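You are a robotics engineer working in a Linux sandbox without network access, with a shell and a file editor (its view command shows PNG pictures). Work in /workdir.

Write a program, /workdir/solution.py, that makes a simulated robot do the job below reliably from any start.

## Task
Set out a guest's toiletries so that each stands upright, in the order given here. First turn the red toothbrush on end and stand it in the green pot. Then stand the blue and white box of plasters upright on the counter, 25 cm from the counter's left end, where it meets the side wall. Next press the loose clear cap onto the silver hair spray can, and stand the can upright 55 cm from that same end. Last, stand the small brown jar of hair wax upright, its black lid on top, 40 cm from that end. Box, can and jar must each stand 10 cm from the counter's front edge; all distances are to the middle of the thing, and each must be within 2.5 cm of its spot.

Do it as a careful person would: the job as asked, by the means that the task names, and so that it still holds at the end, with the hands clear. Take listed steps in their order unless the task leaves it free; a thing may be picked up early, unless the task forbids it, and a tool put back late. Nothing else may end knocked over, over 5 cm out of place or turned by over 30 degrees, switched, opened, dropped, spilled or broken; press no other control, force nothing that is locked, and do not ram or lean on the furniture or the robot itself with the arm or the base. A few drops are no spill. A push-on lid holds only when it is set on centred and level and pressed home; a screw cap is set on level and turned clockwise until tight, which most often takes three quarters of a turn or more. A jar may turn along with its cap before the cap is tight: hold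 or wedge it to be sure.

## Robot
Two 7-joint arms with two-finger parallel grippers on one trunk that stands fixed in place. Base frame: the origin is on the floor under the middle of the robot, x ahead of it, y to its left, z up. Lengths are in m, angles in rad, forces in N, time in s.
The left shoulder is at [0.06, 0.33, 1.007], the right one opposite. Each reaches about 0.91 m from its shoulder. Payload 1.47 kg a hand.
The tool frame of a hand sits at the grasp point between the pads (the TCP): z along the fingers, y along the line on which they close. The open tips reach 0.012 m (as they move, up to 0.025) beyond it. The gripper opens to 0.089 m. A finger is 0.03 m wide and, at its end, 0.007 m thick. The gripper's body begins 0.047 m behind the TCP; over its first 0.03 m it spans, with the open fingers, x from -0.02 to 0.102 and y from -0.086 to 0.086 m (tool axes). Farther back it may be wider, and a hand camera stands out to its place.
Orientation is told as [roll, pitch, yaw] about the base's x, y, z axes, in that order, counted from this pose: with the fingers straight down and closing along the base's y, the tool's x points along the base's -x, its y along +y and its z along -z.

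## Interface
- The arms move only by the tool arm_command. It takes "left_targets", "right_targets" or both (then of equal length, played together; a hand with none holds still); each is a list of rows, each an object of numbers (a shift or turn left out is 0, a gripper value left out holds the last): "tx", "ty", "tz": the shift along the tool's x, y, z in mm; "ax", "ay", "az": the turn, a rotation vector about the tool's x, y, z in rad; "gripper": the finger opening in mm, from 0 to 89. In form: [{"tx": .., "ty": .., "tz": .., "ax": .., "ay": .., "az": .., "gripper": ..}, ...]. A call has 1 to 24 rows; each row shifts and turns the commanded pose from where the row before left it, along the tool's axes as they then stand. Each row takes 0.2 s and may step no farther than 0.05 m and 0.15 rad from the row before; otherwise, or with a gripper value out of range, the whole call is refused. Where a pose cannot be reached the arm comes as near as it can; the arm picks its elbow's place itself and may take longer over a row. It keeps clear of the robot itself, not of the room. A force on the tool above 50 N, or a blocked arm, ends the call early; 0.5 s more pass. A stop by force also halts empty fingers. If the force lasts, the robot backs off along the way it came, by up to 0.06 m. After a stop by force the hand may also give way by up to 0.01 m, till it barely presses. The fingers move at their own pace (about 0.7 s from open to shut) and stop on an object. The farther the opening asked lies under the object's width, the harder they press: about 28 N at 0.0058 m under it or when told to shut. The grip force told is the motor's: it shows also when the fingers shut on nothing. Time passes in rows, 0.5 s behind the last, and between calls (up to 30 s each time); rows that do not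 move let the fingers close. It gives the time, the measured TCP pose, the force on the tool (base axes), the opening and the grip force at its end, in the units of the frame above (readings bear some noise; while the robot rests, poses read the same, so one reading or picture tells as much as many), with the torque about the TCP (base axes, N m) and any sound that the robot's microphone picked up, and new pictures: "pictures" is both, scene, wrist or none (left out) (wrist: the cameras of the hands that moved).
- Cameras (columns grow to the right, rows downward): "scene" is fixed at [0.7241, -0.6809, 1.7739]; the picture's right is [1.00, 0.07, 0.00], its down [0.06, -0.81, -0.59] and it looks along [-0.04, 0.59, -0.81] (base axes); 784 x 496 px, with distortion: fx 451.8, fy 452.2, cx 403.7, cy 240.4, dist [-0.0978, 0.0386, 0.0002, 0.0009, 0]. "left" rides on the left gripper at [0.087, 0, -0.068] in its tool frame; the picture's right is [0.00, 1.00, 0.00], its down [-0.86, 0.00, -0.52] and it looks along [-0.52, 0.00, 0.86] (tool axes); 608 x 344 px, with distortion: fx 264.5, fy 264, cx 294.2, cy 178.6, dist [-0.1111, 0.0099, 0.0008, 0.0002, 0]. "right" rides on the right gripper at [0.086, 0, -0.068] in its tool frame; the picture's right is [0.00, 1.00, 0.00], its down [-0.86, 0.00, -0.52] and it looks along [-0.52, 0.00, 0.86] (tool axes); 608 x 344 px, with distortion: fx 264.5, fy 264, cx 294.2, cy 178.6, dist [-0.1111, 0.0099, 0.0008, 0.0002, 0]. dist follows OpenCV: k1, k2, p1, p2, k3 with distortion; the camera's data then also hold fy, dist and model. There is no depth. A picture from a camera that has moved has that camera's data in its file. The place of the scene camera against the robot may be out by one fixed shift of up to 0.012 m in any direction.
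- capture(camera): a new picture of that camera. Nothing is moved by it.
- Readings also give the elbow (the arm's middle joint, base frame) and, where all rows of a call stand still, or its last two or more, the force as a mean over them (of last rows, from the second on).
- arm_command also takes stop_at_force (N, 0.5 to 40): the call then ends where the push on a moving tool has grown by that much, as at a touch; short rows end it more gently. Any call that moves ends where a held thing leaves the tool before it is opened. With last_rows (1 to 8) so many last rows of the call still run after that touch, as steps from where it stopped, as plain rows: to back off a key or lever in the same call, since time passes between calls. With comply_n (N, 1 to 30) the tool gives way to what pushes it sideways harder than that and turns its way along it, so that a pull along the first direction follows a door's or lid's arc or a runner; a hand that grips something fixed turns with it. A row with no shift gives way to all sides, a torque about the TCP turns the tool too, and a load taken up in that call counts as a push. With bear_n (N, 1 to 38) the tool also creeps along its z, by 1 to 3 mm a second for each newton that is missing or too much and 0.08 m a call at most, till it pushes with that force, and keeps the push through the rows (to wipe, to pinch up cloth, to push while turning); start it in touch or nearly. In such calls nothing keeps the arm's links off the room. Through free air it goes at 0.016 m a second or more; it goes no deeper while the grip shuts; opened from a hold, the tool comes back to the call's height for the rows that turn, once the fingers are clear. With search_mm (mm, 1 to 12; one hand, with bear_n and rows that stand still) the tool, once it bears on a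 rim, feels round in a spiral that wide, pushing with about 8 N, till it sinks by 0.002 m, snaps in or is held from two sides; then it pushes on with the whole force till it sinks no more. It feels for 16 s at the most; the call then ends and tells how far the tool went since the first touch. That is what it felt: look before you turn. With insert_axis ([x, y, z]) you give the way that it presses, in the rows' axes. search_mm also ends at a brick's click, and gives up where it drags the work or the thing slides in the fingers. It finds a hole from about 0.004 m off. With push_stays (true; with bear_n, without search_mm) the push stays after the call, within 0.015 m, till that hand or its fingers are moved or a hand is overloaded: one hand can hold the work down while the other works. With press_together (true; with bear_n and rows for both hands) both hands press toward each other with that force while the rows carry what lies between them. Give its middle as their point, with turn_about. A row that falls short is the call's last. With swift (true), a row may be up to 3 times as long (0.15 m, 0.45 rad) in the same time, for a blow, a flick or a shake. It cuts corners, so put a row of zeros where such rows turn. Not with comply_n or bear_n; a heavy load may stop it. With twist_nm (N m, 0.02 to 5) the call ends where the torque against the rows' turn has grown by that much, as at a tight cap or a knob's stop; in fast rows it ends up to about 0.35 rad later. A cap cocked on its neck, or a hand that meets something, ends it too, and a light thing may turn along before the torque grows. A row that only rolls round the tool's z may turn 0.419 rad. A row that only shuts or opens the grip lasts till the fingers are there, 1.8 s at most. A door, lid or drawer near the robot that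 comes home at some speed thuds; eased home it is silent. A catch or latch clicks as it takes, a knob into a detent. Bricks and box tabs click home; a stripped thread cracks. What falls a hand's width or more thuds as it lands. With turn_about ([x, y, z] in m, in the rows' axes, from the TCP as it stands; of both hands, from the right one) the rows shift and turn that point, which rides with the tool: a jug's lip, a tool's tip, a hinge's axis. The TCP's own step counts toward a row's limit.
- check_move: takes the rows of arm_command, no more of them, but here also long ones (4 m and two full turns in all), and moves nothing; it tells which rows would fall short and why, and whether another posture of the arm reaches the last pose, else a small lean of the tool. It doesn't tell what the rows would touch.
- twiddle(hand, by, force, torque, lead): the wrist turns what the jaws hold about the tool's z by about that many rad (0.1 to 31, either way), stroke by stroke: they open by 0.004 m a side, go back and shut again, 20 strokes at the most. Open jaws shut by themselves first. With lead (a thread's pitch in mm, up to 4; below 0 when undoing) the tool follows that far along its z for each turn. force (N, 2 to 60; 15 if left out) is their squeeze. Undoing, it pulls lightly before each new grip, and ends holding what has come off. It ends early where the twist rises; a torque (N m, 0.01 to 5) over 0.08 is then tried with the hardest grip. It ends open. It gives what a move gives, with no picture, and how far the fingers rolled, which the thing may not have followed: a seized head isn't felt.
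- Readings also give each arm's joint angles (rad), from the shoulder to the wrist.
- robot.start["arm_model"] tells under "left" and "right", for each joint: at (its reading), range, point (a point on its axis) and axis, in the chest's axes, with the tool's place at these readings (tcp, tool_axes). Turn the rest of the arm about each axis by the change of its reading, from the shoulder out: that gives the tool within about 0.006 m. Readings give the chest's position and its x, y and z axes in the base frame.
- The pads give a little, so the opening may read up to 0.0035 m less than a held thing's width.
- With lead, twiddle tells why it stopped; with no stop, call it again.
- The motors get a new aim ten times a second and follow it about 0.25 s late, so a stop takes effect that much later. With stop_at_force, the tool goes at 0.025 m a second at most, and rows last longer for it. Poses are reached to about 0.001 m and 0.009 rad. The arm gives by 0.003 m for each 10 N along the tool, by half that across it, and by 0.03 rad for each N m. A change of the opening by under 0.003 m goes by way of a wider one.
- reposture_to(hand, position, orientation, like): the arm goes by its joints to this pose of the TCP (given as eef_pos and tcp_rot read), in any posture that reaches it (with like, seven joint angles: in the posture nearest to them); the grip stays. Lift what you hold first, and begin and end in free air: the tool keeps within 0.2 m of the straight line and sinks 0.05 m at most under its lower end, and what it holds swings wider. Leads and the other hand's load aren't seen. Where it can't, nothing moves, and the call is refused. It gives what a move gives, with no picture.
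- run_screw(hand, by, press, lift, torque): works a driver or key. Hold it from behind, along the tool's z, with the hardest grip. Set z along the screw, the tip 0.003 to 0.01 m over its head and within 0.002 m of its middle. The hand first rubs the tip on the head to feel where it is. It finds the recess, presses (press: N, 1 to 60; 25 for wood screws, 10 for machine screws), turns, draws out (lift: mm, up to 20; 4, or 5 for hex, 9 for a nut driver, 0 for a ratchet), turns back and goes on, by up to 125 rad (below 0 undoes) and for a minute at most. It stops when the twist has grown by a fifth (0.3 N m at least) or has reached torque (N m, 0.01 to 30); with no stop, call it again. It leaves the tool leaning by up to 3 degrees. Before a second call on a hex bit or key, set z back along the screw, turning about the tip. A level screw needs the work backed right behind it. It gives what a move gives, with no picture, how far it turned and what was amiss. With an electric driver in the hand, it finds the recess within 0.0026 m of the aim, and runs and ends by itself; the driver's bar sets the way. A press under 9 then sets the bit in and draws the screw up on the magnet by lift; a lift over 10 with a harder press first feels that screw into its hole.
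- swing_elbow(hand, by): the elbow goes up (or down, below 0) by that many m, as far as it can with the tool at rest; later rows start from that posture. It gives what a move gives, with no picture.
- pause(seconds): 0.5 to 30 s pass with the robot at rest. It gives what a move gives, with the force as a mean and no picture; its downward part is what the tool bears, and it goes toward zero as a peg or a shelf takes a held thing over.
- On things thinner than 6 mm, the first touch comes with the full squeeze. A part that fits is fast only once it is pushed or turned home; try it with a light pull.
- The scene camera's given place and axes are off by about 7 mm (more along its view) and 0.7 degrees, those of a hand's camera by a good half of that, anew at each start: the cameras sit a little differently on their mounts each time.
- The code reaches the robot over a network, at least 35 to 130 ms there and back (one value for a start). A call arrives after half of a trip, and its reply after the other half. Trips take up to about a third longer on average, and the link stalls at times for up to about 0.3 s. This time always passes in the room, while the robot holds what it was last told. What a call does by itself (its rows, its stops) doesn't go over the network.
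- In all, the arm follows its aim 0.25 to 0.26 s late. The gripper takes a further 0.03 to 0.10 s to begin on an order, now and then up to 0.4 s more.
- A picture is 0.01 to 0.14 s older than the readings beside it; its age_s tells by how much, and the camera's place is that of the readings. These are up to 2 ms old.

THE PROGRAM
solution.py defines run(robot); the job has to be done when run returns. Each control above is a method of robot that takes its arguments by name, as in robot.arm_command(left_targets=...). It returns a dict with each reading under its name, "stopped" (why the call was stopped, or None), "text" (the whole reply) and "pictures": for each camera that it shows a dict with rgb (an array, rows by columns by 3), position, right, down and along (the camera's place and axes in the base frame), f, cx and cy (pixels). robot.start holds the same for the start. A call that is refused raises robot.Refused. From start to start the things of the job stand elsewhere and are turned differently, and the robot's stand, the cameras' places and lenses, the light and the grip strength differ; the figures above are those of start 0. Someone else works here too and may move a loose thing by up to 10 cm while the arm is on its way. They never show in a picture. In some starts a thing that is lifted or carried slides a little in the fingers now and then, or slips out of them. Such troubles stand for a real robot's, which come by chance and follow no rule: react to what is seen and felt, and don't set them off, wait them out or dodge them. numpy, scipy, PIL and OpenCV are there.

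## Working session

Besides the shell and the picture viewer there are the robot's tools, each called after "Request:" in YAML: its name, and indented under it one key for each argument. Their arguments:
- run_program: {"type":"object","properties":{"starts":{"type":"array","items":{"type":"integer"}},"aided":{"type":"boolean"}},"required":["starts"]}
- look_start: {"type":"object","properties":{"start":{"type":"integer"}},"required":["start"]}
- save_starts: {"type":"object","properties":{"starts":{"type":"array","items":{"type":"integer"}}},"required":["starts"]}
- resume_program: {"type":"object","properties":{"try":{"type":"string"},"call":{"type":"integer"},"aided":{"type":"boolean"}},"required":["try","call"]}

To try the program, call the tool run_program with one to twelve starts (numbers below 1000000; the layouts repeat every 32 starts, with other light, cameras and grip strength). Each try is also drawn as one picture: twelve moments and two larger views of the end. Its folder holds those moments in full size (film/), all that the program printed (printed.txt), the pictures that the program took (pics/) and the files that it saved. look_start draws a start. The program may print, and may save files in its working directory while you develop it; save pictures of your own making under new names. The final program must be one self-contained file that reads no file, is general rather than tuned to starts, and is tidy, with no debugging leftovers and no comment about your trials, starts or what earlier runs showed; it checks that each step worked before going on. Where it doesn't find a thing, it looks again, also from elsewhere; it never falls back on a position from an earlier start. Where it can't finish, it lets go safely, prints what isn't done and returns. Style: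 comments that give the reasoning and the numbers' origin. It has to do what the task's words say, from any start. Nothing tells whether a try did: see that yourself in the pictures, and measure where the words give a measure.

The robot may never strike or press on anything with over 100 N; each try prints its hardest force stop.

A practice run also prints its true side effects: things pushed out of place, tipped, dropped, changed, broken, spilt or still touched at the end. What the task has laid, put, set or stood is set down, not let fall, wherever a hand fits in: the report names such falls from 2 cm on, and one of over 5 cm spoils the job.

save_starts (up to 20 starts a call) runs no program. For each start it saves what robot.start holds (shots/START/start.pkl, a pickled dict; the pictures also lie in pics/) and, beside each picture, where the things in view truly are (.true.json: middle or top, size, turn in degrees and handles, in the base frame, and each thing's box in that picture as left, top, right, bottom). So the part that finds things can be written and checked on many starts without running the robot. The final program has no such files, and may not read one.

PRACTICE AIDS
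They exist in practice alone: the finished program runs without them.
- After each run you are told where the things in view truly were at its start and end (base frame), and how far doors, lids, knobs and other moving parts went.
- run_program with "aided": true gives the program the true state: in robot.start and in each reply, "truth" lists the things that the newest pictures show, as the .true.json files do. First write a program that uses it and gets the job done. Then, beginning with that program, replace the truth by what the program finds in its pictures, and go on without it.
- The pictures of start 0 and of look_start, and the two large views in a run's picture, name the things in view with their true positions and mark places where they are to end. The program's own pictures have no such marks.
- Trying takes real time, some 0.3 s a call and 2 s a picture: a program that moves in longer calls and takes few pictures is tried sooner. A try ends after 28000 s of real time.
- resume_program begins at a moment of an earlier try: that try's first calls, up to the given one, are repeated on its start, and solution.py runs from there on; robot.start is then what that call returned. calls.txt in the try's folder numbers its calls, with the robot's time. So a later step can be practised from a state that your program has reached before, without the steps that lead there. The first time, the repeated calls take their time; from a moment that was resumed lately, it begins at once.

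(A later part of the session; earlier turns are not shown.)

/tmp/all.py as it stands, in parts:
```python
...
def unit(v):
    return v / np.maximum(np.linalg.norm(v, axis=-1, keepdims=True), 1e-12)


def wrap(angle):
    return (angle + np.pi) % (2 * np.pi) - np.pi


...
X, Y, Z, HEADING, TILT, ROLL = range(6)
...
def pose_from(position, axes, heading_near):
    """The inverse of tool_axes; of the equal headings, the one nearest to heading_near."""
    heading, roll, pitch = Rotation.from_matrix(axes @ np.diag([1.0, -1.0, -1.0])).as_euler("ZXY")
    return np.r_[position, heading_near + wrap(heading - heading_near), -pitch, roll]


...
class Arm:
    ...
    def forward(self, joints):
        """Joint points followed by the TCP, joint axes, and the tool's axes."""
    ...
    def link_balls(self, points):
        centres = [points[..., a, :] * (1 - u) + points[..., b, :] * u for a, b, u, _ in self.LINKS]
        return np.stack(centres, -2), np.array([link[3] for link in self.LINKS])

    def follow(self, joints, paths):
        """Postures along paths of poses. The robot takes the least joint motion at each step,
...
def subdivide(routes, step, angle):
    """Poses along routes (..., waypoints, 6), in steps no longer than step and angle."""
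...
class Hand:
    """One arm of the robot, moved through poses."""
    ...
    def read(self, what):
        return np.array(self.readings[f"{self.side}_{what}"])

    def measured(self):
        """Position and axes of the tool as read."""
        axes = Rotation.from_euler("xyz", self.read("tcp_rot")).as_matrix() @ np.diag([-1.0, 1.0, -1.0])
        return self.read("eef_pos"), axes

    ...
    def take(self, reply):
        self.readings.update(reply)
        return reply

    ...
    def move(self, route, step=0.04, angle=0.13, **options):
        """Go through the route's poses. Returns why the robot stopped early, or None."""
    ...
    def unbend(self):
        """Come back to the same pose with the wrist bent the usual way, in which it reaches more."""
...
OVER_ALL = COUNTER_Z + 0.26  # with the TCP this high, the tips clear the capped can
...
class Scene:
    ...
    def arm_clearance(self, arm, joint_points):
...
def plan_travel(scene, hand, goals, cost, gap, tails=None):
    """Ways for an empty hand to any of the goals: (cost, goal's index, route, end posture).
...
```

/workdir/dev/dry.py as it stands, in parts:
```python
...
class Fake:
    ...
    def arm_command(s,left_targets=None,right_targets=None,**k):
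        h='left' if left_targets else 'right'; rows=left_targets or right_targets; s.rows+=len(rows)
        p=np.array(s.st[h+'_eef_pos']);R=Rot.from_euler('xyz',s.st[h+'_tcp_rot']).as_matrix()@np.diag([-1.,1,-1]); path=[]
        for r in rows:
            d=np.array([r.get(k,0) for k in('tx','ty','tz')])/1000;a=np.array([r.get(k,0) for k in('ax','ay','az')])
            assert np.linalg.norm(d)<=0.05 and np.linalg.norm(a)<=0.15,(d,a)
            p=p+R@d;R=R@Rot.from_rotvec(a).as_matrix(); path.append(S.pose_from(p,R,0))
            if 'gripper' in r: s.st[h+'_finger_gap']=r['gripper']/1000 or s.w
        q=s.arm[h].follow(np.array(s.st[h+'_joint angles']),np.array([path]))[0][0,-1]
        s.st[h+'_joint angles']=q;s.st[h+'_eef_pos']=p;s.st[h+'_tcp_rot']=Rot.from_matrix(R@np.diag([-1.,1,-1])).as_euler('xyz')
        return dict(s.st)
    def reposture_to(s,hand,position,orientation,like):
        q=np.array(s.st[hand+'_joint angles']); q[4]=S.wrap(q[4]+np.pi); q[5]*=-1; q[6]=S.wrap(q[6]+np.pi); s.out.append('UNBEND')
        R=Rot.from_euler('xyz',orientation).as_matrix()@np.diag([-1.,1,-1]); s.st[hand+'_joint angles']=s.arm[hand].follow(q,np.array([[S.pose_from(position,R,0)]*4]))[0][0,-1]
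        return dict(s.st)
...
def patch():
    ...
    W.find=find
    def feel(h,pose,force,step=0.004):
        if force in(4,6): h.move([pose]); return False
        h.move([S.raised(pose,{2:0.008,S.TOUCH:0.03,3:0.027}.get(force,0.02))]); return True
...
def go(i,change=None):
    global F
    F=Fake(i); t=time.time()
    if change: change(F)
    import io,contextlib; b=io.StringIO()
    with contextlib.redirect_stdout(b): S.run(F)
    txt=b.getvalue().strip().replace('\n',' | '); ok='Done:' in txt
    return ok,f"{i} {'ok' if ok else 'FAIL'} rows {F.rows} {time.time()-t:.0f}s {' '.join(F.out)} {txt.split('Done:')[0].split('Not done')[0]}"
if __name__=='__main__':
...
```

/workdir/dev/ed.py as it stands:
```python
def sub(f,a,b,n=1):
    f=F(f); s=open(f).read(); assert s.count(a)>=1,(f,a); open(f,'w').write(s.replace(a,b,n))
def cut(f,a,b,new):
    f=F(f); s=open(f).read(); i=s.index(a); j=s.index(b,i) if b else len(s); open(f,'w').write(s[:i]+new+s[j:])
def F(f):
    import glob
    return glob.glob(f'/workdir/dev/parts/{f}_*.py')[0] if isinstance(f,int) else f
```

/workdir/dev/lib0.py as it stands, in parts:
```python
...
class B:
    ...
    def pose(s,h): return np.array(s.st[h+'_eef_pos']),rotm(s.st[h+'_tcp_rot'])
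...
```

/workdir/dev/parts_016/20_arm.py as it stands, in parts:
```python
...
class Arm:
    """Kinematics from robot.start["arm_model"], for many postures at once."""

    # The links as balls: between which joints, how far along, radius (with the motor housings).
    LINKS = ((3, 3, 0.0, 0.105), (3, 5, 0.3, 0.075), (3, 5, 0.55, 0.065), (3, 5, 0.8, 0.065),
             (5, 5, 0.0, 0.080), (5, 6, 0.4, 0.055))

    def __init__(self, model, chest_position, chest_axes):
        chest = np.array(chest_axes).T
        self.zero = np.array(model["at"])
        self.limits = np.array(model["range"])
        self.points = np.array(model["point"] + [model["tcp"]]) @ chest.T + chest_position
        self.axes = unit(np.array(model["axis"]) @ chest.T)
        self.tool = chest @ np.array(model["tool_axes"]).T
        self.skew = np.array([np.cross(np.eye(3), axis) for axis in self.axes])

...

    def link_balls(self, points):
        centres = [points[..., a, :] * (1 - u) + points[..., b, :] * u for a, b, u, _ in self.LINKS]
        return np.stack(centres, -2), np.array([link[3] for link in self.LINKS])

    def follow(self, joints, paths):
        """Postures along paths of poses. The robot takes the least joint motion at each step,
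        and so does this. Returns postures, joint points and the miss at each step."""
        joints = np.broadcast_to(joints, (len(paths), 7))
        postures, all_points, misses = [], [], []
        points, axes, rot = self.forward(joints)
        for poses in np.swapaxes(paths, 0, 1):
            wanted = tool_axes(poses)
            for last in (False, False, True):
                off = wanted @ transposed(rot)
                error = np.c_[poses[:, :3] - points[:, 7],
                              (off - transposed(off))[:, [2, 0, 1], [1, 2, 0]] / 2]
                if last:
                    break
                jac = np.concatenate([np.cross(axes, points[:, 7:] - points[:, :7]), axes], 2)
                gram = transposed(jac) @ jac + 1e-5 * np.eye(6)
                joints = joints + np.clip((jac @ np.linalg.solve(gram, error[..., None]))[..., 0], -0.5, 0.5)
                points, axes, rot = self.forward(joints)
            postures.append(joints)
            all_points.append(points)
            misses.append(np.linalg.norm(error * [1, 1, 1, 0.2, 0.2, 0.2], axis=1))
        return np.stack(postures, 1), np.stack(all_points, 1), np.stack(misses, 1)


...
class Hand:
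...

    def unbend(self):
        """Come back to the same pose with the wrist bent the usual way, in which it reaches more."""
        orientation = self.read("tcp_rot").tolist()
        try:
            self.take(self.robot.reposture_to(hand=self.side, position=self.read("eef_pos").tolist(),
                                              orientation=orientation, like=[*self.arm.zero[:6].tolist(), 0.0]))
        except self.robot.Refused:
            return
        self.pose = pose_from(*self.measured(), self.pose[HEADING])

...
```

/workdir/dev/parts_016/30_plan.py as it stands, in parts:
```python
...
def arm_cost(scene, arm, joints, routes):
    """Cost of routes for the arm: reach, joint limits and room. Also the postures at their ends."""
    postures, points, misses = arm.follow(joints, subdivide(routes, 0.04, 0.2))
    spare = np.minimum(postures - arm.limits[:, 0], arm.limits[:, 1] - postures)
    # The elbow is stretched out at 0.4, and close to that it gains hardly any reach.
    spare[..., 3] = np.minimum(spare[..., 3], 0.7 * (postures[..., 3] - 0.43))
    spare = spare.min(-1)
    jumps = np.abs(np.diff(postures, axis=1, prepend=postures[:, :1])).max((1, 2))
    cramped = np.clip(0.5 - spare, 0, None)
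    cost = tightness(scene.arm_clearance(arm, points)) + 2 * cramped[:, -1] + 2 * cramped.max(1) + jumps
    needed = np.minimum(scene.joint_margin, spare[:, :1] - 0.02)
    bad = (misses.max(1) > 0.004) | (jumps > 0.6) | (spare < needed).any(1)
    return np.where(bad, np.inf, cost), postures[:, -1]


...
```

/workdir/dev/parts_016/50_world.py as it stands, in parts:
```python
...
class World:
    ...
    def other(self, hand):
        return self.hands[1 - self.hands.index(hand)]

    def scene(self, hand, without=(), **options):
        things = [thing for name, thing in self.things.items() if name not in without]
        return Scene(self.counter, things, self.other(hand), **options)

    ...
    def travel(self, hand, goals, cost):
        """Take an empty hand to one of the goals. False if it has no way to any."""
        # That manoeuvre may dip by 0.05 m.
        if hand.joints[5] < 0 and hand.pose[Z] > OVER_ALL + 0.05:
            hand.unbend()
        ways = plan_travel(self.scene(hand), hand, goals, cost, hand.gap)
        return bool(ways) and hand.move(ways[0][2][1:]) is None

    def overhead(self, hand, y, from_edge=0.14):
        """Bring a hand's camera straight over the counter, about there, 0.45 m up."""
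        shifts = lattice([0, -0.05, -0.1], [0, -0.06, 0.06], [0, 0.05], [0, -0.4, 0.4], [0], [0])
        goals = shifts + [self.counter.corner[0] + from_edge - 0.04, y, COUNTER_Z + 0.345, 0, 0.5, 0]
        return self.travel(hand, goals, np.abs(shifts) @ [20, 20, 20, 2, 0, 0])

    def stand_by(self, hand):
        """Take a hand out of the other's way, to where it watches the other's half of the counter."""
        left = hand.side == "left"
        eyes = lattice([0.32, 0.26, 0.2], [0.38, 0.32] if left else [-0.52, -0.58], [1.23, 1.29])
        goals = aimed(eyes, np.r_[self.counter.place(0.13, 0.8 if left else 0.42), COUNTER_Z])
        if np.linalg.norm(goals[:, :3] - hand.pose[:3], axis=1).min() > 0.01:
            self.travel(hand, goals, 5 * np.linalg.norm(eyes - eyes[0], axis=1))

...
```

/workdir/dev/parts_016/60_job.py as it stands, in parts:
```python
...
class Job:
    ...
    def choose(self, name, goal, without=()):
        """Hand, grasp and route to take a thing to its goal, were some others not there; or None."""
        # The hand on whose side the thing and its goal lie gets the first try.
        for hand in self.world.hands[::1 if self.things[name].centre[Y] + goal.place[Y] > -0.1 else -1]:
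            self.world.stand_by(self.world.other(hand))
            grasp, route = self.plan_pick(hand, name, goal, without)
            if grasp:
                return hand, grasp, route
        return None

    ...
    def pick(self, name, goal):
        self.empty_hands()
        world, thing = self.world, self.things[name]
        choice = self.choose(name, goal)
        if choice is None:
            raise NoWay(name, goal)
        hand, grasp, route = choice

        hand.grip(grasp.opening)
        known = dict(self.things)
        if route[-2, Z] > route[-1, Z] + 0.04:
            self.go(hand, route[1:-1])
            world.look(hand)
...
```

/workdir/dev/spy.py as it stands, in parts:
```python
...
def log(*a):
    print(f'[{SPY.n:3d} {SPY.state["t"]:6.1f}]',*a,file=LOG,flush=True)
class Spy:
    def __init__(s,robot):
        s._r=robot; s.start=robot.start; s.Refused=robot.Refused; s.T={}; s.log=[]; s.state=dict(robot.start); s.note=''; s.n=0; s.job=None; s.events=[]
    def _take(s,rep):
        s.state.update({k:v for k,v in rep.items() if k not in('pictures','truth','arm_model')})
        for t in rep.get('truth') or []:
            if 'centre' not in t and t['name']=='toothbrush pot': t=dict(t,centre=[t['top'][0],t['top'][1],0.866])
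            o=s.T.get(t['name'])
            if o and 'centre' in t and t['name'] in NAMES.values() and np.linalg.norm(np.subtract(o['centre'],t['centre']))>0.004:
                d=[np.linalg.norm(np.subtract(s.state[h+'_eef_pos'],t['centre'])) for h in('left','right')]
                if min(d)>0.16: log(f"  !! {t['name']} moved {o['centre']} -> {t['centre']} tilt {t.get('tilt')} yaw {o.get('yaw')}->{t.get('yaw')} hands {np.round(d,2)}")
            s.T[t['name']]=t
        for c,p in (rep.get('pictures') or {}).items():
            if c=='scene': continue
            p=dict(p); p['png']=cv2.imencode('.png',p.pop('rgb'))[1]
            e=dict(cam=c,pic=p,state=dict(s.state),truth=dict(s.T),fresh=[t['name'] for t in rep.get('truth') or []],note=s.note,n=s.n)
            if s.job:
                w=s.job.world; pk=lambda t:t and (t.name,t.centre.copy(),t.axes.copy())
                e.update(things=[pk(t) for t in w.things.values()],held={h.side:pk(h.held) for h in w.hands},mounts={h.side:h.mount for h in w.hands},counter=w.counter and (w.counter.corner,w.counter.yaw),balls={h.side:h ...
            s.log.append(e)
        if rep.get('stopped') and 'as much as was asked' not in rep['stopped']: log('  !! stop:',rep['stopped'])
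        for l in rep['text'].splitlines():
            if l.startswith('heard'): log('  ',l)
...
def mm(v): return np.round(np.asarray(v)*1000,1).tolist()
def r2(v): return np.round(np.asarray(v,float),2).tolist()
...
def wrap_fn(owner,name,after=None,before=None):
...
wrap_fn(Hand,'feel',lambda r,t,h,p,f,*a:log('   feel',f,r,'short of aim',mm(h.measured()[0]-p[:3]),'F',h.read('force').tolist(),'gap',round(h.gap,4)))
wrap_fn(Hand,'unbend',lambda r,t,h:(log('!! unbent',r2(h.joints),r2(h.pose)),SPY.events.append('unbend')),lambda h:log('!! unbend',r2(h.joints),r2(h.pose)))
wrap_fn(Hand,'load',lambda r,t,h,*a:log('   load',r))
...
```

```bash
cd /workdir/dev; export OMP_NUM_THREADS=1 OPENBLAS_NUM_THREADS=1; python - <<'E'
from ed import *
cut(20,'    # The links as balls:','    def __init__(self, model','''    # The links as balls: between which joints, how far along, how far aside along the elbow's
    # axis, radius. The elbow's housing reaches 0.11 to the side; the rest is a margin.
    LINKS = np.array([(3, 3, 0.0, 0.05, 0.082), (3, 3, 0.0, -0.05, 0.082), (3, 5, 0.3, 0, 0.075), (3, 5, 0.55, 0, 0.065),
                      (3, 5, 0.8, 0, 0.065), (5, 5, 0.0, 0, 0.080), (5, 6, 0.4, 0, 0.055)])

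''')
cut(20,'    def link_balls(self, points):','    def follow(','''    def link_balls(self, points):
        shoulder, upper, elbow = (points[..., k, :] for k in (0, 2, 3))
        axis = unit(np.cross(upper - shoulder, elbow - upper))
        centres = [points[..., int(a), :] * (1 - along) + points[..., int(b), :] * along + aside * axis
                   for a, b, along, aside, _ in self.LINKS]
        return np.stack(centres, -2), self.LINKS[:, 4]

''')
cut(20,'    def unbend(self):','    def feel(','''    def straighten(self):
        """If need be, come back to the same pose in the usual posture. With the wrist bent the
        other way the arm reaches less; and the left elbow swings toward the wall unless joints
        1 and 3 share the arm's turn about evenly."""
        like = self.joints
        uneven = like[0] - like[2] + 0.3
        if like[5] > 0 and (self.side == "right" or abs(uneven) < 0.5):
            return
        like[[0, 2]] += [-uneven / 2, uneven / 2]
        if like[5] < 0:
            like[4:] = wrap(like[4] + np.pi), -like[5], wrap(like[6] + np.pi)
        try:
            self.take(self.robot.reposture_to(hand=self.side, position=self.read("eef_pos").tolist(),
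                                              orientation=self.read("tcp_rot").tolist(), like=like.tolist()))
        except self.robot.Refused:
            return
        self.pose = pose_from(*self.measured(), self.pose[HEADING])

''')
cut(50,'        # That manoeuvre may dip by 0.05 m.','    def overhead(','''        ways = plan_travel(self.scene(hand), hand, goals, cost, hand.gap)
        arrived = bool(ways) and hand.move(ways[0][2][1:]) is None
        if hand.pose[Z] > OVER_ALL + 0.05:      # that manoeuvre may dip by 0.05 m
            hand.straighten()
        return arrived

''')
sub(60,'''        choice = self.choose(name, goal)
        if choice is None:''','''        # The first round leaves both arms standing by in their usual posture, which may help.
        choice = self.choose(name, goal) or self.choose(name, goal)
        if choice is None:''')
sub('spy.py',"wrap_fn(Hand,'unbend',lambda r,t,h:(log('!! unbent',r2(h.joints),r2(h.pose)),SPY.events.append('unbend')),lambda h:log('!! unbend',r2(h.joints),r2(h.pose)))",
"""_st=Hand.straighten
def _s(h):
    q,n,p=h.joints,SPY.n,h.pose; _st(h)
    if SPY.n>n: log('  straightened',h.side,r2(q),'->',r2(h.joints),mm(h.pose-p))
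Hand.straighten=_s""")
sub('spy.py',"""        if rep.get('stopped') and""","""        if s.job and s.job.world.counter and 'short counter' in s.T:
            P,A,_=s.job.world.hands[0].arm.forward(np.array([s.state['left_joint angles']])); a=A[0,3,1]; cl=s.T['short counter']['top'][1]+.31-(P[0,3,1]+.11*a+.048*np.sqrt(1-a*a))
            if cl<.02 and s.n>4: log(f'  !! elbow {cl:.3f}',r2(s.state['left_joint angles']))
        if 'leant' in rep['text']: log('  !! leant',[l for l in rep['text'].splitlines() if 'leant' in l])
        if rep.get('stopped') and""")
cut('dry.py',"        q=np.array(s.st[hand+'_joint angles']); q[4]=","        R=Rot.from_euler('xyz',orientation)","        q=np.array(like); s.out.append('UNBEND' if s.st[hand+'_joint angles'][5]<0 else 'tuck')\n")
sub('dry.py',"""        q=s.arm[h].follow(np.array(s.st[h+'_joint angles']),np.array([path]))[0][0,-1]
""","""        Q=s.arm[h].follow(np.array(s.st[h+'_joint angles']),np.array([path]))[0][0]; q=Q[-1]
        if h=='left':
            P,A,_=s.arm[h].forward(Q); a=A[:,3,1]; s.nl=getattr(s,'nl',0)+1
            if s.nl>1: s.cl=min(getattr(s,'cl',1),(s.counter.corner[1]-(P[:,3,1]+.11*a+.048*np.sqrt(1-a*a))).min())
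""")
sub('dry.py',"rows {F.rows} ","rows {F.rows} elbow {F.cl:.3f} ")
E
(python dry.py $(seq 0 15) > /tmp/d0.txt 2>&1 &) ; python dry.py $(seq 16 31) > /tmp/d1.txt 2>&1; sleep 20; cat /tmp/d0.txt /tmp/d1.txt | cut -c1-260
```

```text
0 ok rows 516 elbow 0.026 42s r:brush[0.26, 0.17, 0.0] l:box[8.73, -0.35, -0.16] l:cap[7.85, 0.42, 0.0] l:jar[6.81, 0.21, 0.0] tuck 
1 ok rows 497 elbow 0.023 27s r:brush[-1.47, 0.0, 0.0] l:box[8.73, 0.35, -0.16] l:cap[8.12, 0.21, 0.0] l:jar[7.85, 0.21, 0.0] 
2 ok rows 622 elbow 0.068 16s tuck r:brush[0.37, 0.0, 0.0] l:box[8.73, 0.0, 0.0] l:cap[5.24, 0.0, 0.0] l:jar[3.67, 0.0, 0.0] tuck 
3 ok rows 644 elbow 0.060 23s r:brush[1.57, 0.0, 0.0] l:box[5.59, -0.35, 0.16] l:cap[5.24, 0.0, 0.0] l:jar[4.97, 0.0, 0.0] 
4 ok rows 608 elbow 0.066 17s tuck r:brush[0.68, 0.0, 0.0] l:box[8.73, 0.0, 0.0] l:cap[8.12, 0.21, 0.0] l:jar[3.67, 0.0, 0.0] tuck tuck 
5 ok rows 529 elbow 0.112 16s r:brush[-0.3, 0.0, 0.0] l:box[8.73, 0.0, 0.0] l:cap[5.24, 0.0, 0.0] l:jar[4.19, 0.0, 0.0] tuck 
6 ok rows 557 elbow 0.087 18s r:brush[-2.04, 0.0, 0.0] l:box[8.73, 0.0, 0.0] l:cap[8.12, 0.21, 0.0] l:jar[7.85, 0.0, 0.0] 
7 ok rows 516 elbow 0.022 28s tuck r:brush[1.17, 0.0, 0.0] l:box[8.73, -0.35, -0.16] l:cap[8.12, 0.21, 0.0] l:jar[6.81, 0.42, 0.0] tuck 
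8 ok rows 546 elbow 0.037 31s tuck r:brush[0.42, 0.0, 0.0] l:box[2.44, -0.35, 0.0] l:cap[1.83, 0.21, 0.0] l:jar[-2.36, 0.0, 0.0] tuck 
9 ok rows 513 elbow 0.031 36s r:brush[1.85, 0.0, 0.0] l:box[8.73, 0.17, -0.16] l:cap[7.85, 0.42, 0.0] l:jar[6.81, 0.21, 0.0] tuck 
10 ok rows 539 elbow 0.107 29s tuck r:brush[1.59, 0.0, 0.0] l:box[8.73, 0.0, 0.0] l:cap[8.12, 0.21, 0.0] l:jar[5.5, 0.0, 0.0] tuck 
11 ok rows 552 elbow 0.111 19s tuck r:brush[-1.03, 0.0, 0.0] l:box[8.73, -0.17, 0.0] l:cap[8.12, 0.21, 0.0] l:jar[3.67, 0.0, 0.0] tuck tuck 
12 ok rows 618 elbow 0.072 14s tuck r:brush[-1.5, 0.0, 0.0] l:box[8.73, 0.0, 0.0] l:cap[5.24, 0.0, 0.0] l:jar[3.67, 0.0, 0.0] tuck tuck 
13 ok rows 620 elbow 0.067 13s r:brush[-1.47, 0.0, 0.0] l:box[8.73, 0.0, 0.0] l:cap[8.12, 0.21, 0.0] l:jar[3.67, 0.0, 0.0] tuck tuck 
14 ok rows 612 elbow 0.069 12s tuck r:brush[-0.91, 0.0, 0.0] l:box[8.73, 0.0, 0.0] l:cap[5.24, 0.0, 0.0] l:jar[3.67, 0.0, 0.0] tuck 
15 ok rows 551 elbow 0.047 14s r:brush[0.49, 0.0, 0.0] l:box[8.73, 0.0, 0.0] l:cap[5.24, 0.21, 0.0] l:jar[3.67, 0.0, 0.0] tuck tuck 
16 ok rows 592 elbow 0.042 16s tuck r:brush[-0.1, 0.0, 0.0] l:box[5.59, 0.0, 0.0] l:cap[5.24, 0.0, 0.0] l:jar[3.67, 0.0, 0.0] 
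17 ok rows 588 elbow 0.072 22s r:brush[0.09, 0.0, 0.0] l:box[5.59, -0.35, 0.0] l:cap[5.24, 0.21, 0.0] l:jar[5.5, 0.0, 0.0] 
18 ok rows 561 elbow 0.081 16s tuck r:brush[0.56, 0.0, 0.0] l:box[8.73, 0.0, 0.0] l:cap[5.24, 0.0, 0.0] l:jar[3.67, 0.0, 0.0] tuck tuck 
19 ok rows 551 elbow 0.094 15s tuck r:brush[-1.06, 0.0, 0.0] l:box[5.59, -0.35, 0.0] l:cap[5.24, 0.0, 0.0] l:jar[3.67, 0.0, 0.0] tuck 
20 ok rows 555 elbow 0.067 17s tuck r:brush[-1.15, 0.0, 0.0] l:box[8.73, 0.0, 0.0] l:cap[5.24, 0.0, 0.0] l:jar[3.67, 0.0, 0.0] tuck tuck 
21 ok rows 608 elbow 0.112 21s tuck r:brush[2.01, 0.0, 0.0] l:box[8.73, 0.0, 0.0] l:cap[5.24, 0.0, 0.0] l:jar[4.97, 0.0, 0.0] tuck 
22 ok rows 610 elbow 0.035 17s tuck r:brush[-1.78, 0.0, 0.0] l:box[8.73, 0.0, 0.0] l:cap[5.24, 0.0, 0.0] l:jar[3.67, 0.0, 0.0] tuck 
23 ok rows 596 elbow 0.049 28s r:brush[1.87, 0.0, 0.0] l:box[-0.7, -0.17, 0.16] l:cap[1.83, 0.0, 0.0] l:jar[1.57, 0.0, 0.0] 
24 ok rows 547 elbow 0.041 22s tuck r:brush[-1.5, 0.0, 0.0] l:box[5.59, -0.35, 0.16] l:cap[5.24, 0.0, 0.0] l:jar[3.67, 0.0, 0.0] tuck tuck 
25 ok rows 533 elbow 0.040 32s tuck r:brush[-1.55, 0.17, 0.0] l:box[8.73, 0.0, 0.0] l:cap[8.12, 0.21, 0.0] l:jar[5.5, 0.0, 0.0] tuck 
26 ok rows 523 elbow 0.044 30s r:brush[-1.5, 0.0, 0.0] l:box[8.73, 0.52, 0.0] l:cap[5.5, 0.21, 0.0] l:jar[5.5, 0.0, 0.0] 
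27 ok rows 567 elbow 0.034 25s r:brush[1.1, 0.0, 0.0] l:box[8.73, -0.35, -0.16] l:cap[7.85, 0.42, 0.0] l:jar[7.33, 0.21, 0.0] tuck 
28 ok rows 551 elbow -0.088 39s r:brush[0.05, -0.17, 0.0] l:box[8.73, -0.35, 0.0] l:cap[8.38, 0.0, 0.0] l:jar[7.33, 0.42, 0.0] tuck 
29 ok rows 604 elbow 0.064 21s tuck r:brush[-0.26, 0.0, 0.0] l:box[5.59, -0.35, 0.16] l:cap[5.24, 0.21, 0.0] l:jar[3.93, 0.0, 0.0] 
30 ok rows 547 elbow 0.056 12s r:brush[1.5, 0.0, 0.0] l:box[8.73, 0.0, 0.0] l:cap[5.24, 0.0, 0.0] l:jar[3.67, 0.0, 0.0] tuck 
31 ok rows 612 elbow 0.061 10s tuck r:brush[1.66, 0.0, 0.0] l:box[5.59, 0.0, 0.0] l:cap[5.24, 0.0, 0.0] l:jar[3.67, 0.0, 0.0] tuck 
```

```bash
cd /workdir/dev; export OMP_NUM_THREADS=1 OPENBLAS_NUM_THREADS=1; cat > /tmp/t5.py <<'E'
import sys; sys.path.insert(0,'/workdir/dev')
import dry; from dry import *
ac=Fake.arm_command
def f(s,**k):
    r=ac(s,**k)
    if k.get('left_targets') and len(k['left_targets'])>1: print(r2(s.st['left_joint angles']),r2(s.st['left_eef_pos']),round(getattr(s,'cl',1),3),s.out[-1:],file=sys.stderr)
    return r
Fake.arm_command=f
rp=Fake.reposture_to
def g(s,**k):
    q=s.st['left_joint angles']; r=rp(s,**k); print('TUCK',r2(q),r2(k['like']),r2(s.st['left_joint angles']),file=sys.stderr); return r
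Fake.reposture_to=g
print(go(28)[1]); print(dry.F.counter)
E
python /tmp/t5.py 2>&1 | tail -22
```

```text
[-0.51, 0.68, 1.16, 1.37, -0.62, 1.48, 2.71] [0.63, 0.18, 1.01] -0.088 ['l:cap[8.38, 0.0, 0.0]']
[-0.59, 0.93, 1.5, 1.34, -0.93, 1.65, 0.49] [0.63, 0.18, 1.01] -0.088 ['l:cap[8.38, 0.0, 0.0]']
[0.17, 0.98, 1.62, 0.88, -1.11, 1.97, -1.41] [0.5, -0.08, 1.09] -0.088 ['l:cap[8.38, 0.0, 0.0]']
[0.2, 0.98, 1.61, 0.86, -1.12, 1.97, -1.45] [0.5, -0.09, 1.09] -0.088 ['l:cap[8.38, 0.0, 0.0]']
[0.01, 1.08, 1.64, 1.19, -1.13, 1.81, -1.34] [0.5, -0.09, 1.01] -0.088 ['l:cap[8.38, 0.0, 0.0]']
[0.03, 1.06, 1.64, 1.15, -1.12, 1.83, -1.36] [0.5, -0.09, 1.03] -0.088 ['l:cap[8.38, 0.0, 0.0]']
[0.03, 1.07, 1.62, 1.08, -1.14, 1.84, -1.44] [0.53, -0.07, 1.03] -0.088 ['l:cap[8.38, 0.0, 0.0]']
[0.0, 1.09, 1.62, 1.13, -1.15, 1.82, -1.42] [0.53, -0.07, 1.01] -0.088 ['l:cap[8.38, 0.0, 0.0]']
[0.15, 1.01, 1.6, 0.87, -1.14, 1.94, -1.51] [0.53, -0.07, 1.07] -0.088 ['l:cap[8.38, 0.0, 0.0]']
[-0.33, 0.72, 1.43, 1.36, -1.04, 1.54, 1.28] [0.61, 0.05, 1.08] -0.088 ['l:cap[8.38, 0.0, 0.0]']
[0.06, 0.78, 1.11, 0.96, -1.1, 1.86, 1.85] [0.63, 0.08, 1.08] -0.088 ['l:cap[8.38, 0.0, 0.0]']
[-0.12, 0.85, 1.11, 1.36, -1.13, 1.58, 2.06] [0.63, 0.08, 0.94] -0.088 ['l:cap[8.38, 0.0, 0.0]']
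[-0.13, 0.91, 1.07, 1.43, -1.18, 1.49, 2.12] [0.63, 0.08, 0.88] -0.088 ['l:jar[7.33, 0.42, 0.0]']
[-0.13, 0.9, 1.08, 1.42, -1.17, 1.51, 2.11] [0.63, 0.08, 0.89] -0.088 ['l:jar[7.33, 0.42, 0.0]']
[-0.33, 0.71, 1.24, 1.82, -1.07, 1.43, 2.29] [0.53, 0.08, 0.89] -0.088 ['l:jar[7.33, 0.42, 0.0]']
[-0.32, 0.73, 1.22, 1.83, -1.09, 1.41, 2.31] [0.53, 0.08, 0.88] -0.088 ['l:jar[7.33, 0.42, 0.0]']
[-0.36, 0.66, 1.3, 1.77, -1.01, 1.5, 2.23] [0.53, 0.08, 0.94] -0.088 ['l:jar[7.33, 0.42, 0.0]']
[-0.54, -0.59, 0.29, 1.74, 0.61, 1.87, 1.85] [0.36, 0.22, 1.26] -0.088 ['l:jar[7.33, 0.42, 0.0]']
TUCK [-0.54, -0.59, 0.29, 1.74, 0.61, 1.87, 1.85] [-0.27, -0.59, 0.03, 1.74, 0.61, 1.87, 1.85] [-0.3, -0.56, 0.18, 1.76, 0.52, 1.81, 1.94]
[0.01, -0.16, 0.53, 1.8, -0.2, 1.05, 0.61] [0.53, 0.08, 1.16] -0.088 ['tuck']
28 ok rows 551 elbow -0.088 30s r:brush[0.05, -0.17, 0.0] l:box[8.73, -0.35, 0.0] l:cap[8.38, 0.0, 0.0] l:jar[7.33, 0.42, 0.0] tuck 
Counter(corner=array([0.43, 0.48]), yaw=0.0)
```

```bash
cd /workdir/dev; export OMP_NUM_THREADS=1 OPENBLAS_NUM_THREADS=1; python /tmp/t5.py 2>&1 | head -24
```

```text
[0.15, -0.1, 0.46, 1.75, -0.2, 1.06, 0.55] [0.52, 0.04, 1.16] 1 []
[0.15, -0.06, 0.5, 1.71, -0.3, 1.1, 0.74] [0.53, 0.04, 1.16] 0.06 []
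[0.03, -0.37, 0.12, 2.04, -0.04, 0.98, 0.17] [0.53, 0.26, 1.16] 0.038 []
[-0.32, -0.63, 0.03, 1.99, 0.55, 1.74, 1.71] [0.36, 0.28, 1.21] 0.038 []
[-0.05, 0.37, 0.69, 1.54, 0.16, 0.92, 2.32] [0.59, -0.05, 1.07] 0.038 ['r:brush[0.05, -0.17, 0.0]']
[-0.44, -0.64, 0.09, 1.98, 0.59, 1.77, 1.67] [0.36, 0.28, 1.21] 0.038 ['r:brush[0.05, -0.17, 0.0]']
[-0.67, -0.3, 0.88, 2.02, 0.45, 1.04, 2.49] [0.53, 0.14, 1.08] 0.038 ['r:brush[0.05, -0.17, 0.0]']
[-0.68, -0.2, 0.98, 2.24, 0.45, 0.73, 2.47] [0.53, 0.14, 0.98] 0.038 ['r:brush[0.05, -0.17, 0.0]']
[-0.72, -0.04, 1.08, 2.34, 0.3, 0.51, 2.56] [0.53, 0.14, 0.91] 0.038 ['l:box[8.73, -0.35, 0.0]']
[-0.72, -0.08, 1.07, 2.32, 0.35, 0.56, 2.53] [0.53, 0.14, 0.93] 0.038 ['l:box[8.73, -0.35, 0.0]']
[-0.79, -0.07, 0.9, 2.28, 0.5, 0.75, 1.87] [0.53, 0.23, 0.93] 0.038 ['l:box[8.73, -0.35, 0.0]']
[-0.79, -0.03, 0.91, 2.3, 0.48, 0.7, 1.87] [0.53, 0.23, 0.91] 0.038 ['l:box[8.73, -0.35, 0.0]']
[-0.8, -0.16, 0.87, 2.21, 0.53, 0.9, 1.86] [0.53, 0.23, 0.97] 0.038 ['l:box[8.73, -0.35, 0.0]']
[-0.41, 0.67, 1.15, 1.13, -0.6, 1.68, 2.67] [0.63, 0.18, 1.08] -0.088 ['l:box[8.73, -0.35, 0.0]']
[-0.55, 0.74, 1.11, 1.55, -0.69, 1.28, 2.76] [0.63, 0.18, 0.92] -0.088 ['l:box[8.73, -0.35, 0.0]']
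[-0.53, 0.8, 1.06, 1.62, -0.75, 1.17, 2.8] [0.63, 0.18, 0.86] -0.088 ['l:cap[8.38, 0.0, 0.0]']
[-0.51, 0.68, 1.16, 1.37, -0.62, 1.48, 2.71] [0.63, 0.18, 1.01] -0.088 ['l:cap[8.38, 0.0, 0.0]']
[-0.59, 0.93, 1.5, 1.34, -0.93, 1.65, 0.49] [0.63, 0.18, 1.01] -0.088 ['l:cap[8.38, 0.0, 0.0]']
[0.17, 0.98, 1.62, 0.88, -1.11, 1.97, -1.41] [0.5, -0.08, 1.09] -0.088 ['l:cap[8.38, 0.0, 0.0]']
[0.2, 0.98, 1.61, 0.86, -1.12, 1.97, -1.45] [0.5, -0.09, 1.09] -0.088 ['l:cap[8.38, 0.0, 0.0]']
[0.01, 1.08, 1.64, 1.19, -1.13, 1.81, -1.34] [0.5, -0.09, 1.01] -0.088 ['l:cap[8.38, 0.0, 0.0]']
[0.03, 1.06, 1.64, 1.15, -1.12, 1.83, -1.36] [0.5, -0.09, 1.03] -0.088 ['l:cap[8.38, 0.0, 0.0]']
[0.03, 1.07, 1.62, 1.08, -1.14, 1.84, -1.44] [0.53, -0.07, 1.03] -0.088 ['l:cap[8.38, 0.0, 0.0]']
[0.0, 1.09, 1.62, 1.13, -1.15, 1.82, -1.42] [0.53, -0.07, 1.01] -0.088 ['l:cap[8.38, 0.0, 0.0]']
```

```bash
cd /workdir/dev; export OMP_NUM_THREADS=1 OPENBLAS_NUM_THREADS=1; cat > /tmp/t6.py <<'E'
import sys; sys.path.insert(0,'/workdir/dev')
import dry; from dry import *
pp=S.Job.plan_pick
def f(j,hand,name,goal,without):
    g,route=pp(j,hand,name,goal,without)
    if name=='cap' and g:
        print(r2(route))
        for st,an in((.04,.2),(.04,.13),(.01,.04)):
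            Q,P,m=hand.arm.follow(hand.joints,S.subdivide(route[None],st,an)); sc=j.world.scene(hand)
            print(r2(Q[0,-1]),np.round(sc.arm_clearance(hand.arm,P)[0,::max(1,P.shape[1]//14)],3)); 
        print(np.round(P[0,-1],3)); print(hand.arm.forward(Q[0,-1:])[1][0,3])
        sys.exit()
    return g,route
S.Job.plan_pick=f
import contextlib; contextlib.redirect_stdout=lambda b:contextlib.nullcontext()
go(28)
E
python /tmp/t6.py
```

```text
[[0.53, 0.23, 0.97, 8.38, -0.35, 0.0], [0.46, 0.22, 1.04, 8.67, -0.49, 0.0], [0.47, 0.21, 1.08, 8.52, 0.2, 0.0], [0.63, 0.18, 1.08, 8.38, 0.0, 0.0], [0.63, 0.18, 0.92, 8.38, 0.0, 0.0]]
[-0.58, 0.79, 1.18, 1.55, -0.75, 1.31, 2.79] [ 0.056  0.092  0.12   0.137  0.138  0.13   0.115  0.085 -0.058 -0.029
 -0.026 -0.017 -0.002 -0.018 -0.03  -0.039 -0.046]
[-0.54, 0.73, 1.1, 1.55, -0.67, 1.28, 2.75] [ 0.056  0.092  0.12   0.137  0.14   0.137  0.131  0.122  0.108  0.086
 -0.093  0.01  -0.016 -0.012  0.001 -0.014 -0.024 -0.032 -0.038]
[-0.56, 0.76, 1.14, 1.55, -0.7, 1.29, 2.77] [ 0.056  0.095  0.125  0.137  0.133  0.124  0.11   0.081 -0.016 -0.022
 -0.018 -0.005 -0.012 -0.024 -0.033 -0.04 ]
[[0.06  0.33  1.007]
 [0.06  0.33  1.007]
 [0.231 0.436 1.22 ]
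 [0.27  0.404 1.205]
 [0.571 0.227 1.167]
 [0.571 0.227 1.167]
 [0.63  0.18  1.07 ]
 [0.63  0.18  0.92 ]]
[ 0.33705319  0.70665289 -0.62212285]
```

```bash
cd /workdir/dev; export OMP_NUM_THREADS=1 OPENBLAS_NUM_THREADS=1; sed -i 's/^        print(np.round(P\[0,-1\],3)).*/        Q,P,m=hand.arm.follow(hand.joints,S.subdivide(route[None],.04,.13)); print(np.round(np.c_[Q[0],P[0,:,3],m[0]],2))/' /tmp/t6.py; python /tmp/t6.py | tail -20
```

```text
 -0.018 -0.005 -0.012 -0.024 -0.033 -0.04 ]
[[-0.8  -0.16  0.87  2.21  0.53  0.9   1.87  0.08  0.29  1.3   0.  ]
 [-0.78 -0.34  0.81  2.28  0.7   0.96  1.86  0.04  0.26  1.3   0.  ]
 [-0.73 -0.51  0.74  2.34  0.8   1.02  1.9   0.    0.23  1.28  0.  ]
 [-0.69 -0.66  0.68  2.4   0.87  1.07  1.97 -0.03  0.21  1.26  0.  ]
 [-0.74 -0.62  0.73  2.3   0.74  1.16  2.05 -0.02  0.21  1.27  0.  ]
 [-0.79 -0.56  0.79  2.2   0.62  1.24  2.12 -0.    0.22  1.27  0.  ]
 [-0.84 -0.5   0.86  2.09  0.5   1.32  2.18  0.02  0.22  1.28  0.  ]
 [-0.9  -0.43  0.96  1.98  0.37  1.41  2.25  0.03  0.23  1.29  0.  ]
 [-0.97 -0.34  1.09  1.87  0.24  1.5   2.33  0.06  0.24  1.29  0.  ]
 [-1.07 -0.21  1.29  1.76  0.07  1.6   2.43  0.08  0.26  1.3   0.  ]
 [-1.69  0.48  2.04  1.67 -0.56  1.6   2.97  0.09  0.45  1.28  0.21]
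 [-0.86  0.16  1.29  1.58 -0.24  1.55  2.62  0.14  0.34  1.29  0.03]
 [-0.64  0.46  1.25  1.44 -0.47  1.63  2.73  0.21  0.38  1.26  0.  ]
 [-0.52  0.56  1.19  1.29 -0.54  1.65  2.7   0.23  0.37  1.24  0.  ]
 [-0.4   0.66  1.14  1.13 -0.6   1.67  2.66  0.26  0.36  1.22  0.  ]
 [-0.47  0.66  1.15  1.28 -0.6   1.56  2.68  0.26  0.38  1.22  0.  ]
 [-0.52  0.68  1.15  1.39 -0.61  1.45  2.71  0.26  0.39  1.22  0.  ]
 [-0.54  0.7   1.13  1.48 -0.64  1.36  2.73  0.26  0.39  1.22  0.  ]
 [-0.54  0.73  1.1   1.55 -0.67  1.28  2.75  0.27  0.4   1.21  0.  ]]
```

```bash
cd /workdir/dev; export OMP_NUM_THREADS=1 OPENBLAS_NUM_THREADS=1; python - <<'E'
from ed import *
cut(20,'    def straighten(self):','        try:\n            self.take(self.robot.reposture_to','''    def usual_posture(self):
        """Joints 1 and 3 drift apart as the arm works, and its elbow then swings out, on the left
        toward the wall. The wrist may get bent the other way, in which it reaches less."""
        joints = self.joints
        joints[[0, 2]] = (joints[0] + joints[2]) / 2 + np.array([-0.15, 0.15])
        if joints[5] < 0:
            joints[4:] = wrap(joints[4] + np.pi), -joints[5], wrap(joints[6] + np.pi)
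        return joints

    @property
    def twisted(self):
        return np.abs(self.usual_posture() - self.joints).max() > 0.3

    def straighten(self):
        """Come back to the same pose in the usual posture."""
''')
sub(20,'like=like.tolist()))','like=self.usual_posture().tolist()))')
sub(20,'''            self.take(self.robot.reposture_to(hand=self.side, position=self.read("eef_pos").tolist(),
                                              orientation=self.read("tcp_rot").tolist(), like=''','''            self.take(self.robot.reposture_to(hand=self.side, position=self.read("eef_pos").tolist(),
                                              orientation=self.read("tcp_rot").tolist(),
                                              like=''')
sub(50,"        if hand.pose[Z] > OVER_ALL + 0.05:      # that","        if hand.twisted and hand.pose[Z] > OVER_ALL + 0.05:     # that")
sub(60,'''        # The first round leaves both arms standing by in their usual posture, which may help.
        choice = self.choose(name, goal) or self.choose(name, goal)
''','''        choice = self.choose(name, goal)
''')
sub(60,'''            self.world.stand_by(self.world.other(hand))
            grasp, route = self.plan_pick''','''            self.world.stand_by(self.world.other(hand))
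            if hand.twisted:
                self.world.overhead(hand, np.clip(hand.pose[Y], -0.34, 0.2))
            grasp, route = self.plan_pick''')
sub(30,'''    spare = spare.min(-1)
''','''    # With the upper arm upright and joint 3 at a right angle, the elbow jumps to the side.
    spare[..., 1] = np.minimum(spare[..., 1], np.hypot(postures[..., 1], np.cos(postures[..., 2])) - 0.35)
    spare = spare.min(-1)
''')
E
(python dry.py $(seq 0 15) > /tmp/d0.txt 2>&1 &) ; python dry.py $(seq 16 31) > /tmp/d1.txt 2>&1; sleep 25; cat /tmp/d0.txt /tmp/d1.txt | cut -c1-260
```

```text
0 ok rows 550 elbow 0.014 57s tuck r:brush[0.26, 0.17, 0.0] l:box[8.73, -0.35, -0.16] l:cap[7.85, 0.42, 0.0] l:jar[7.07, 0.21, 0.0] tuck 
1 ok rows 545 elbow 0.036 22s r:brush[-1.47, 0.0, 0.0] l:box[8.73, 0.35, -0.16] l:cap[5.24, 0.0, 0.0] l:jar[3.67, 0.0, 0.0] 
2 ok rows 600 elbow 0.068 14s tuck tuck r:brush[0.37, 0.0, 0.0] l:box[8.73, 0.0, 0.0] l:cap[5.24, 0.0, 0.0] l:jar[7.07, 0.0, 0.0] 
3 ok rows 644 elbow 0.060 20s r:brush[1.57, 0.0, 0.0] tuck l:box[5.59, -0.35, 0.16] l:cap[5.24, 0.0, 0.0] l:jar[4.97, 0.0, 0.0] 
4 ok rows 601 elbow 0.094 16s tuck r:brush[0.68, 0.0, 0.0] tuck l:box[8.73, 0.0, 0.0] l:cap[5.24, 0.0, 0.0] l:jar[3.67, 0.0, 0.0] 
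5 ok rows 511 elbow 0.112 13s r:brush[-0.3, 0.0, 0.0] l:box[8.73, 0.0, 0.0] l:cap[5.24, 0.0, 0.0] l:jar[7.07, 0.0, 0.0] 
6 ok rows 499 elbow 0.116 11s r:brush[1.1, -0.17, 0.0] tuck l:box[8.73, 0.0, 0.0] l:cap[5.24, 0.0, 0.0] l:jar[5.24, 0.0, 0.0] 
7 ok rows 541 elbow 0.035 16s tuck tuck r:brush[1.17, 0.0, 0.0] l:box[8.73, -0.35, -0.16] l:cap[5.24, 0.0, 0.0] l:jar[7.07, 0.0, 0.0] tuck 
8 ok rows 541 elbow 0.037 19s tuck r:brush[0.42, 0.0, 0.0] tuck l:box[2.44, -0.35, 0.0] l:cap[1.83, 0.21, 0.0] l:jar[-1.31, 0.0, 0.0] 
9 ok rows 521 elbow 0.031 24s tuck r:brush[1.85, 0.0, 0.0] l:box[8.73, 0.17, -0.16] l:cap[7.85, 0.42, 0.0] l:jar[6.81, 0.21, 0.0] 
10 ok rows 608 elbow 0.087 23s tuck r:brush[1.59, 0.0, 0.0] tuck l:box[8.73, 0.0, 0.0] l:cap[5.24, 0.21, 0.0] l:jar[5.5, 0.0, 0.0] 
11 ok rows 559 elbow 0.113 15s tuck r:brush[-1.03, 0.0, 0.0] l:box[8.73, -0.17, 0.0] l:cap[8.12, 0.21, 0.0] tuck l:jar[6.28, 0.0, 0.0] 
12 ok rows 620 elbow 0.078 13s tuck r:brush[-1.5, 0.0, 0.0] l:box[8.73, 0.0, 0.0] l:cap[5.24, 0.0, 0.0] l:jar[3.67, 0.0, 0.0] tuck 
13 ok rows 618 elbow 0.068 12s r:brush[-1.47, 0.0, 0.0] l:box[8.73, 0.0, 0.0] l:cap[5.24, 0.0, 0.0] l:jar[3.67, 0.0, 0.0] 
14 ok rows 535 elbow 0.068 11s r:brush[-0.91, 0.0, 0.0] l:box[8.73, 0.0, 0.0] l:cap[5.24, 0.0, 0.0] l:jar[7.07, 0.0, 0.0] 
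16 ok rows 532 elbow 0.042 15s r:brush[-0.1, 0.0, 0.0] tuck l:box[5.59, 0.0, 0.0] l:cap[5.24, 0.0, 0.0] l:jar[3.67, 0.0, 0.0] 
17 ok rows 520 elbow 0.072 24s r:brush[0.09, 0.0, 0.0] l:box[5.59, -0.35, 0.0] l:cap[5.24, 0.21, 0.0] l:jar[5.5, 0.0, 0.0] 
18 ok rows 505 elbow 0.109 16s tuck r:brush[0.56, 0.0, 0.0] l:box[8.73, 0.0, 0.0] l:cap[8.12, 0.21, 0.0] l:jar[7.85, 0.0, 0.0] 
19 ok rows 550 elbow 0.108 13s r:brush[-1.06, 0.0, 0.0] l:box[5.59, -0.35, 0.0] l:cap[5.24, 0.0, 0.0] l:jar[3.67, 0.0, 0.0] 
20 ok rows 512 elbow 0.065 14s tuck tuck r:brush[-1.15, 0.0, 0.0] l:box[8.73, 0.0, 0.0] l:cap[7.07, 0.0, 0.0] l:jar[7.85, 0.0, 0.0] 
21 ok rows 611 elbow 0.112 16s tuck r:brush[2.01, 0.0, 0.0] tuck l:box[8.73, 0.0, 0.0] l:cap[5.24, 0.0, 0.0] l:jar[6.28, 0.0, 0.0] 
22 ok rows 623 elbow 0.035 16s tuck r:brush[-1.78, 0.0, 0.0] l:box[8.73, 0.0, 0.0] l:cap[5.24, 0.0, 0.0] l:jar[4.45, 0.0, 0.0] tuck 
23 ok rows 569 elbow 0.046 24s r:brush[1.87, 0.0, 0.0] tuck l:box[-0.7, -0.17, 0.16] l:cap[0.79, 0.0, 0.0] l:jar[-1.31, 0.0, 0.0] 
24 ok rows 550 elbow 0.041 15s tuck r:brush[-1.5, 0.0, 0.0] tuck l:box[5.59, -0.35, 0.16] l:cap[5.24, 0.0, 0.0] l:jar[5.24, 0.0, 0.0] 
25 ok rows 612 elbow 0.040 22s r:brush[-1.55, 0.0, 0.0] l:box[8.73, 0.0, 0.0] l:cap[8.12, 0.21, 0.0] l:jar[6.54, 0.0, 0.0] 
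26 ok rows 530 elbow 0.028 20s tuck r:brush[-1.5, 0.0, 0.0] l:box[8.73, 0.17, 0.0] l:cap[4.97, 0.21, 0.0] l:jar[5.24, 0.0, 0.0] 
27 ok rows 610 elbow 0.038 16s tuck r:brush[-2.04, 0.0, 0.0] l:box[8.73, -0.35, -0.16] l:cap[5.24, 0.0, 0.0] l:jar[4.97, 0.0, 0.0] 
28 ok rows 523 elbow 0.038 11s tuck r:brush[0.05, -0.17, 0.0] tuck l:box[5.59, 0.17, 0.0] l:cap[8.12, 0.21, 0.0] l:jar[6.54, 0.21, 0.0] 
29 ok rows 609 elbow 0.045 21s r:brush[-0.26, 0.0, 0.0] tuck l:box[5.59, -0.35, 0.16] l:cap[3.93, 0.21, 0.0] l:jar[4.45, 0.0, 0.0] tuck 
30 ok rows 547 elbow 0.056 12s r:brush[1.5, 0.0, 0.0] l:box[8.73, 0.0, 0.0] l:cap[5.24, 0.0, 0.0] l:jar[3.67, 0.0, 0.0] tuck 
31 ok rows 612 elbow 0.061 11s tuck r:brush[1.66, 0.0, 0.0] tuck l:box[5.59, 0.0, 0.0] l:cap[5.24, 0.0, 0.0] l:jar[3.67, 0.0, 0.0] 
```

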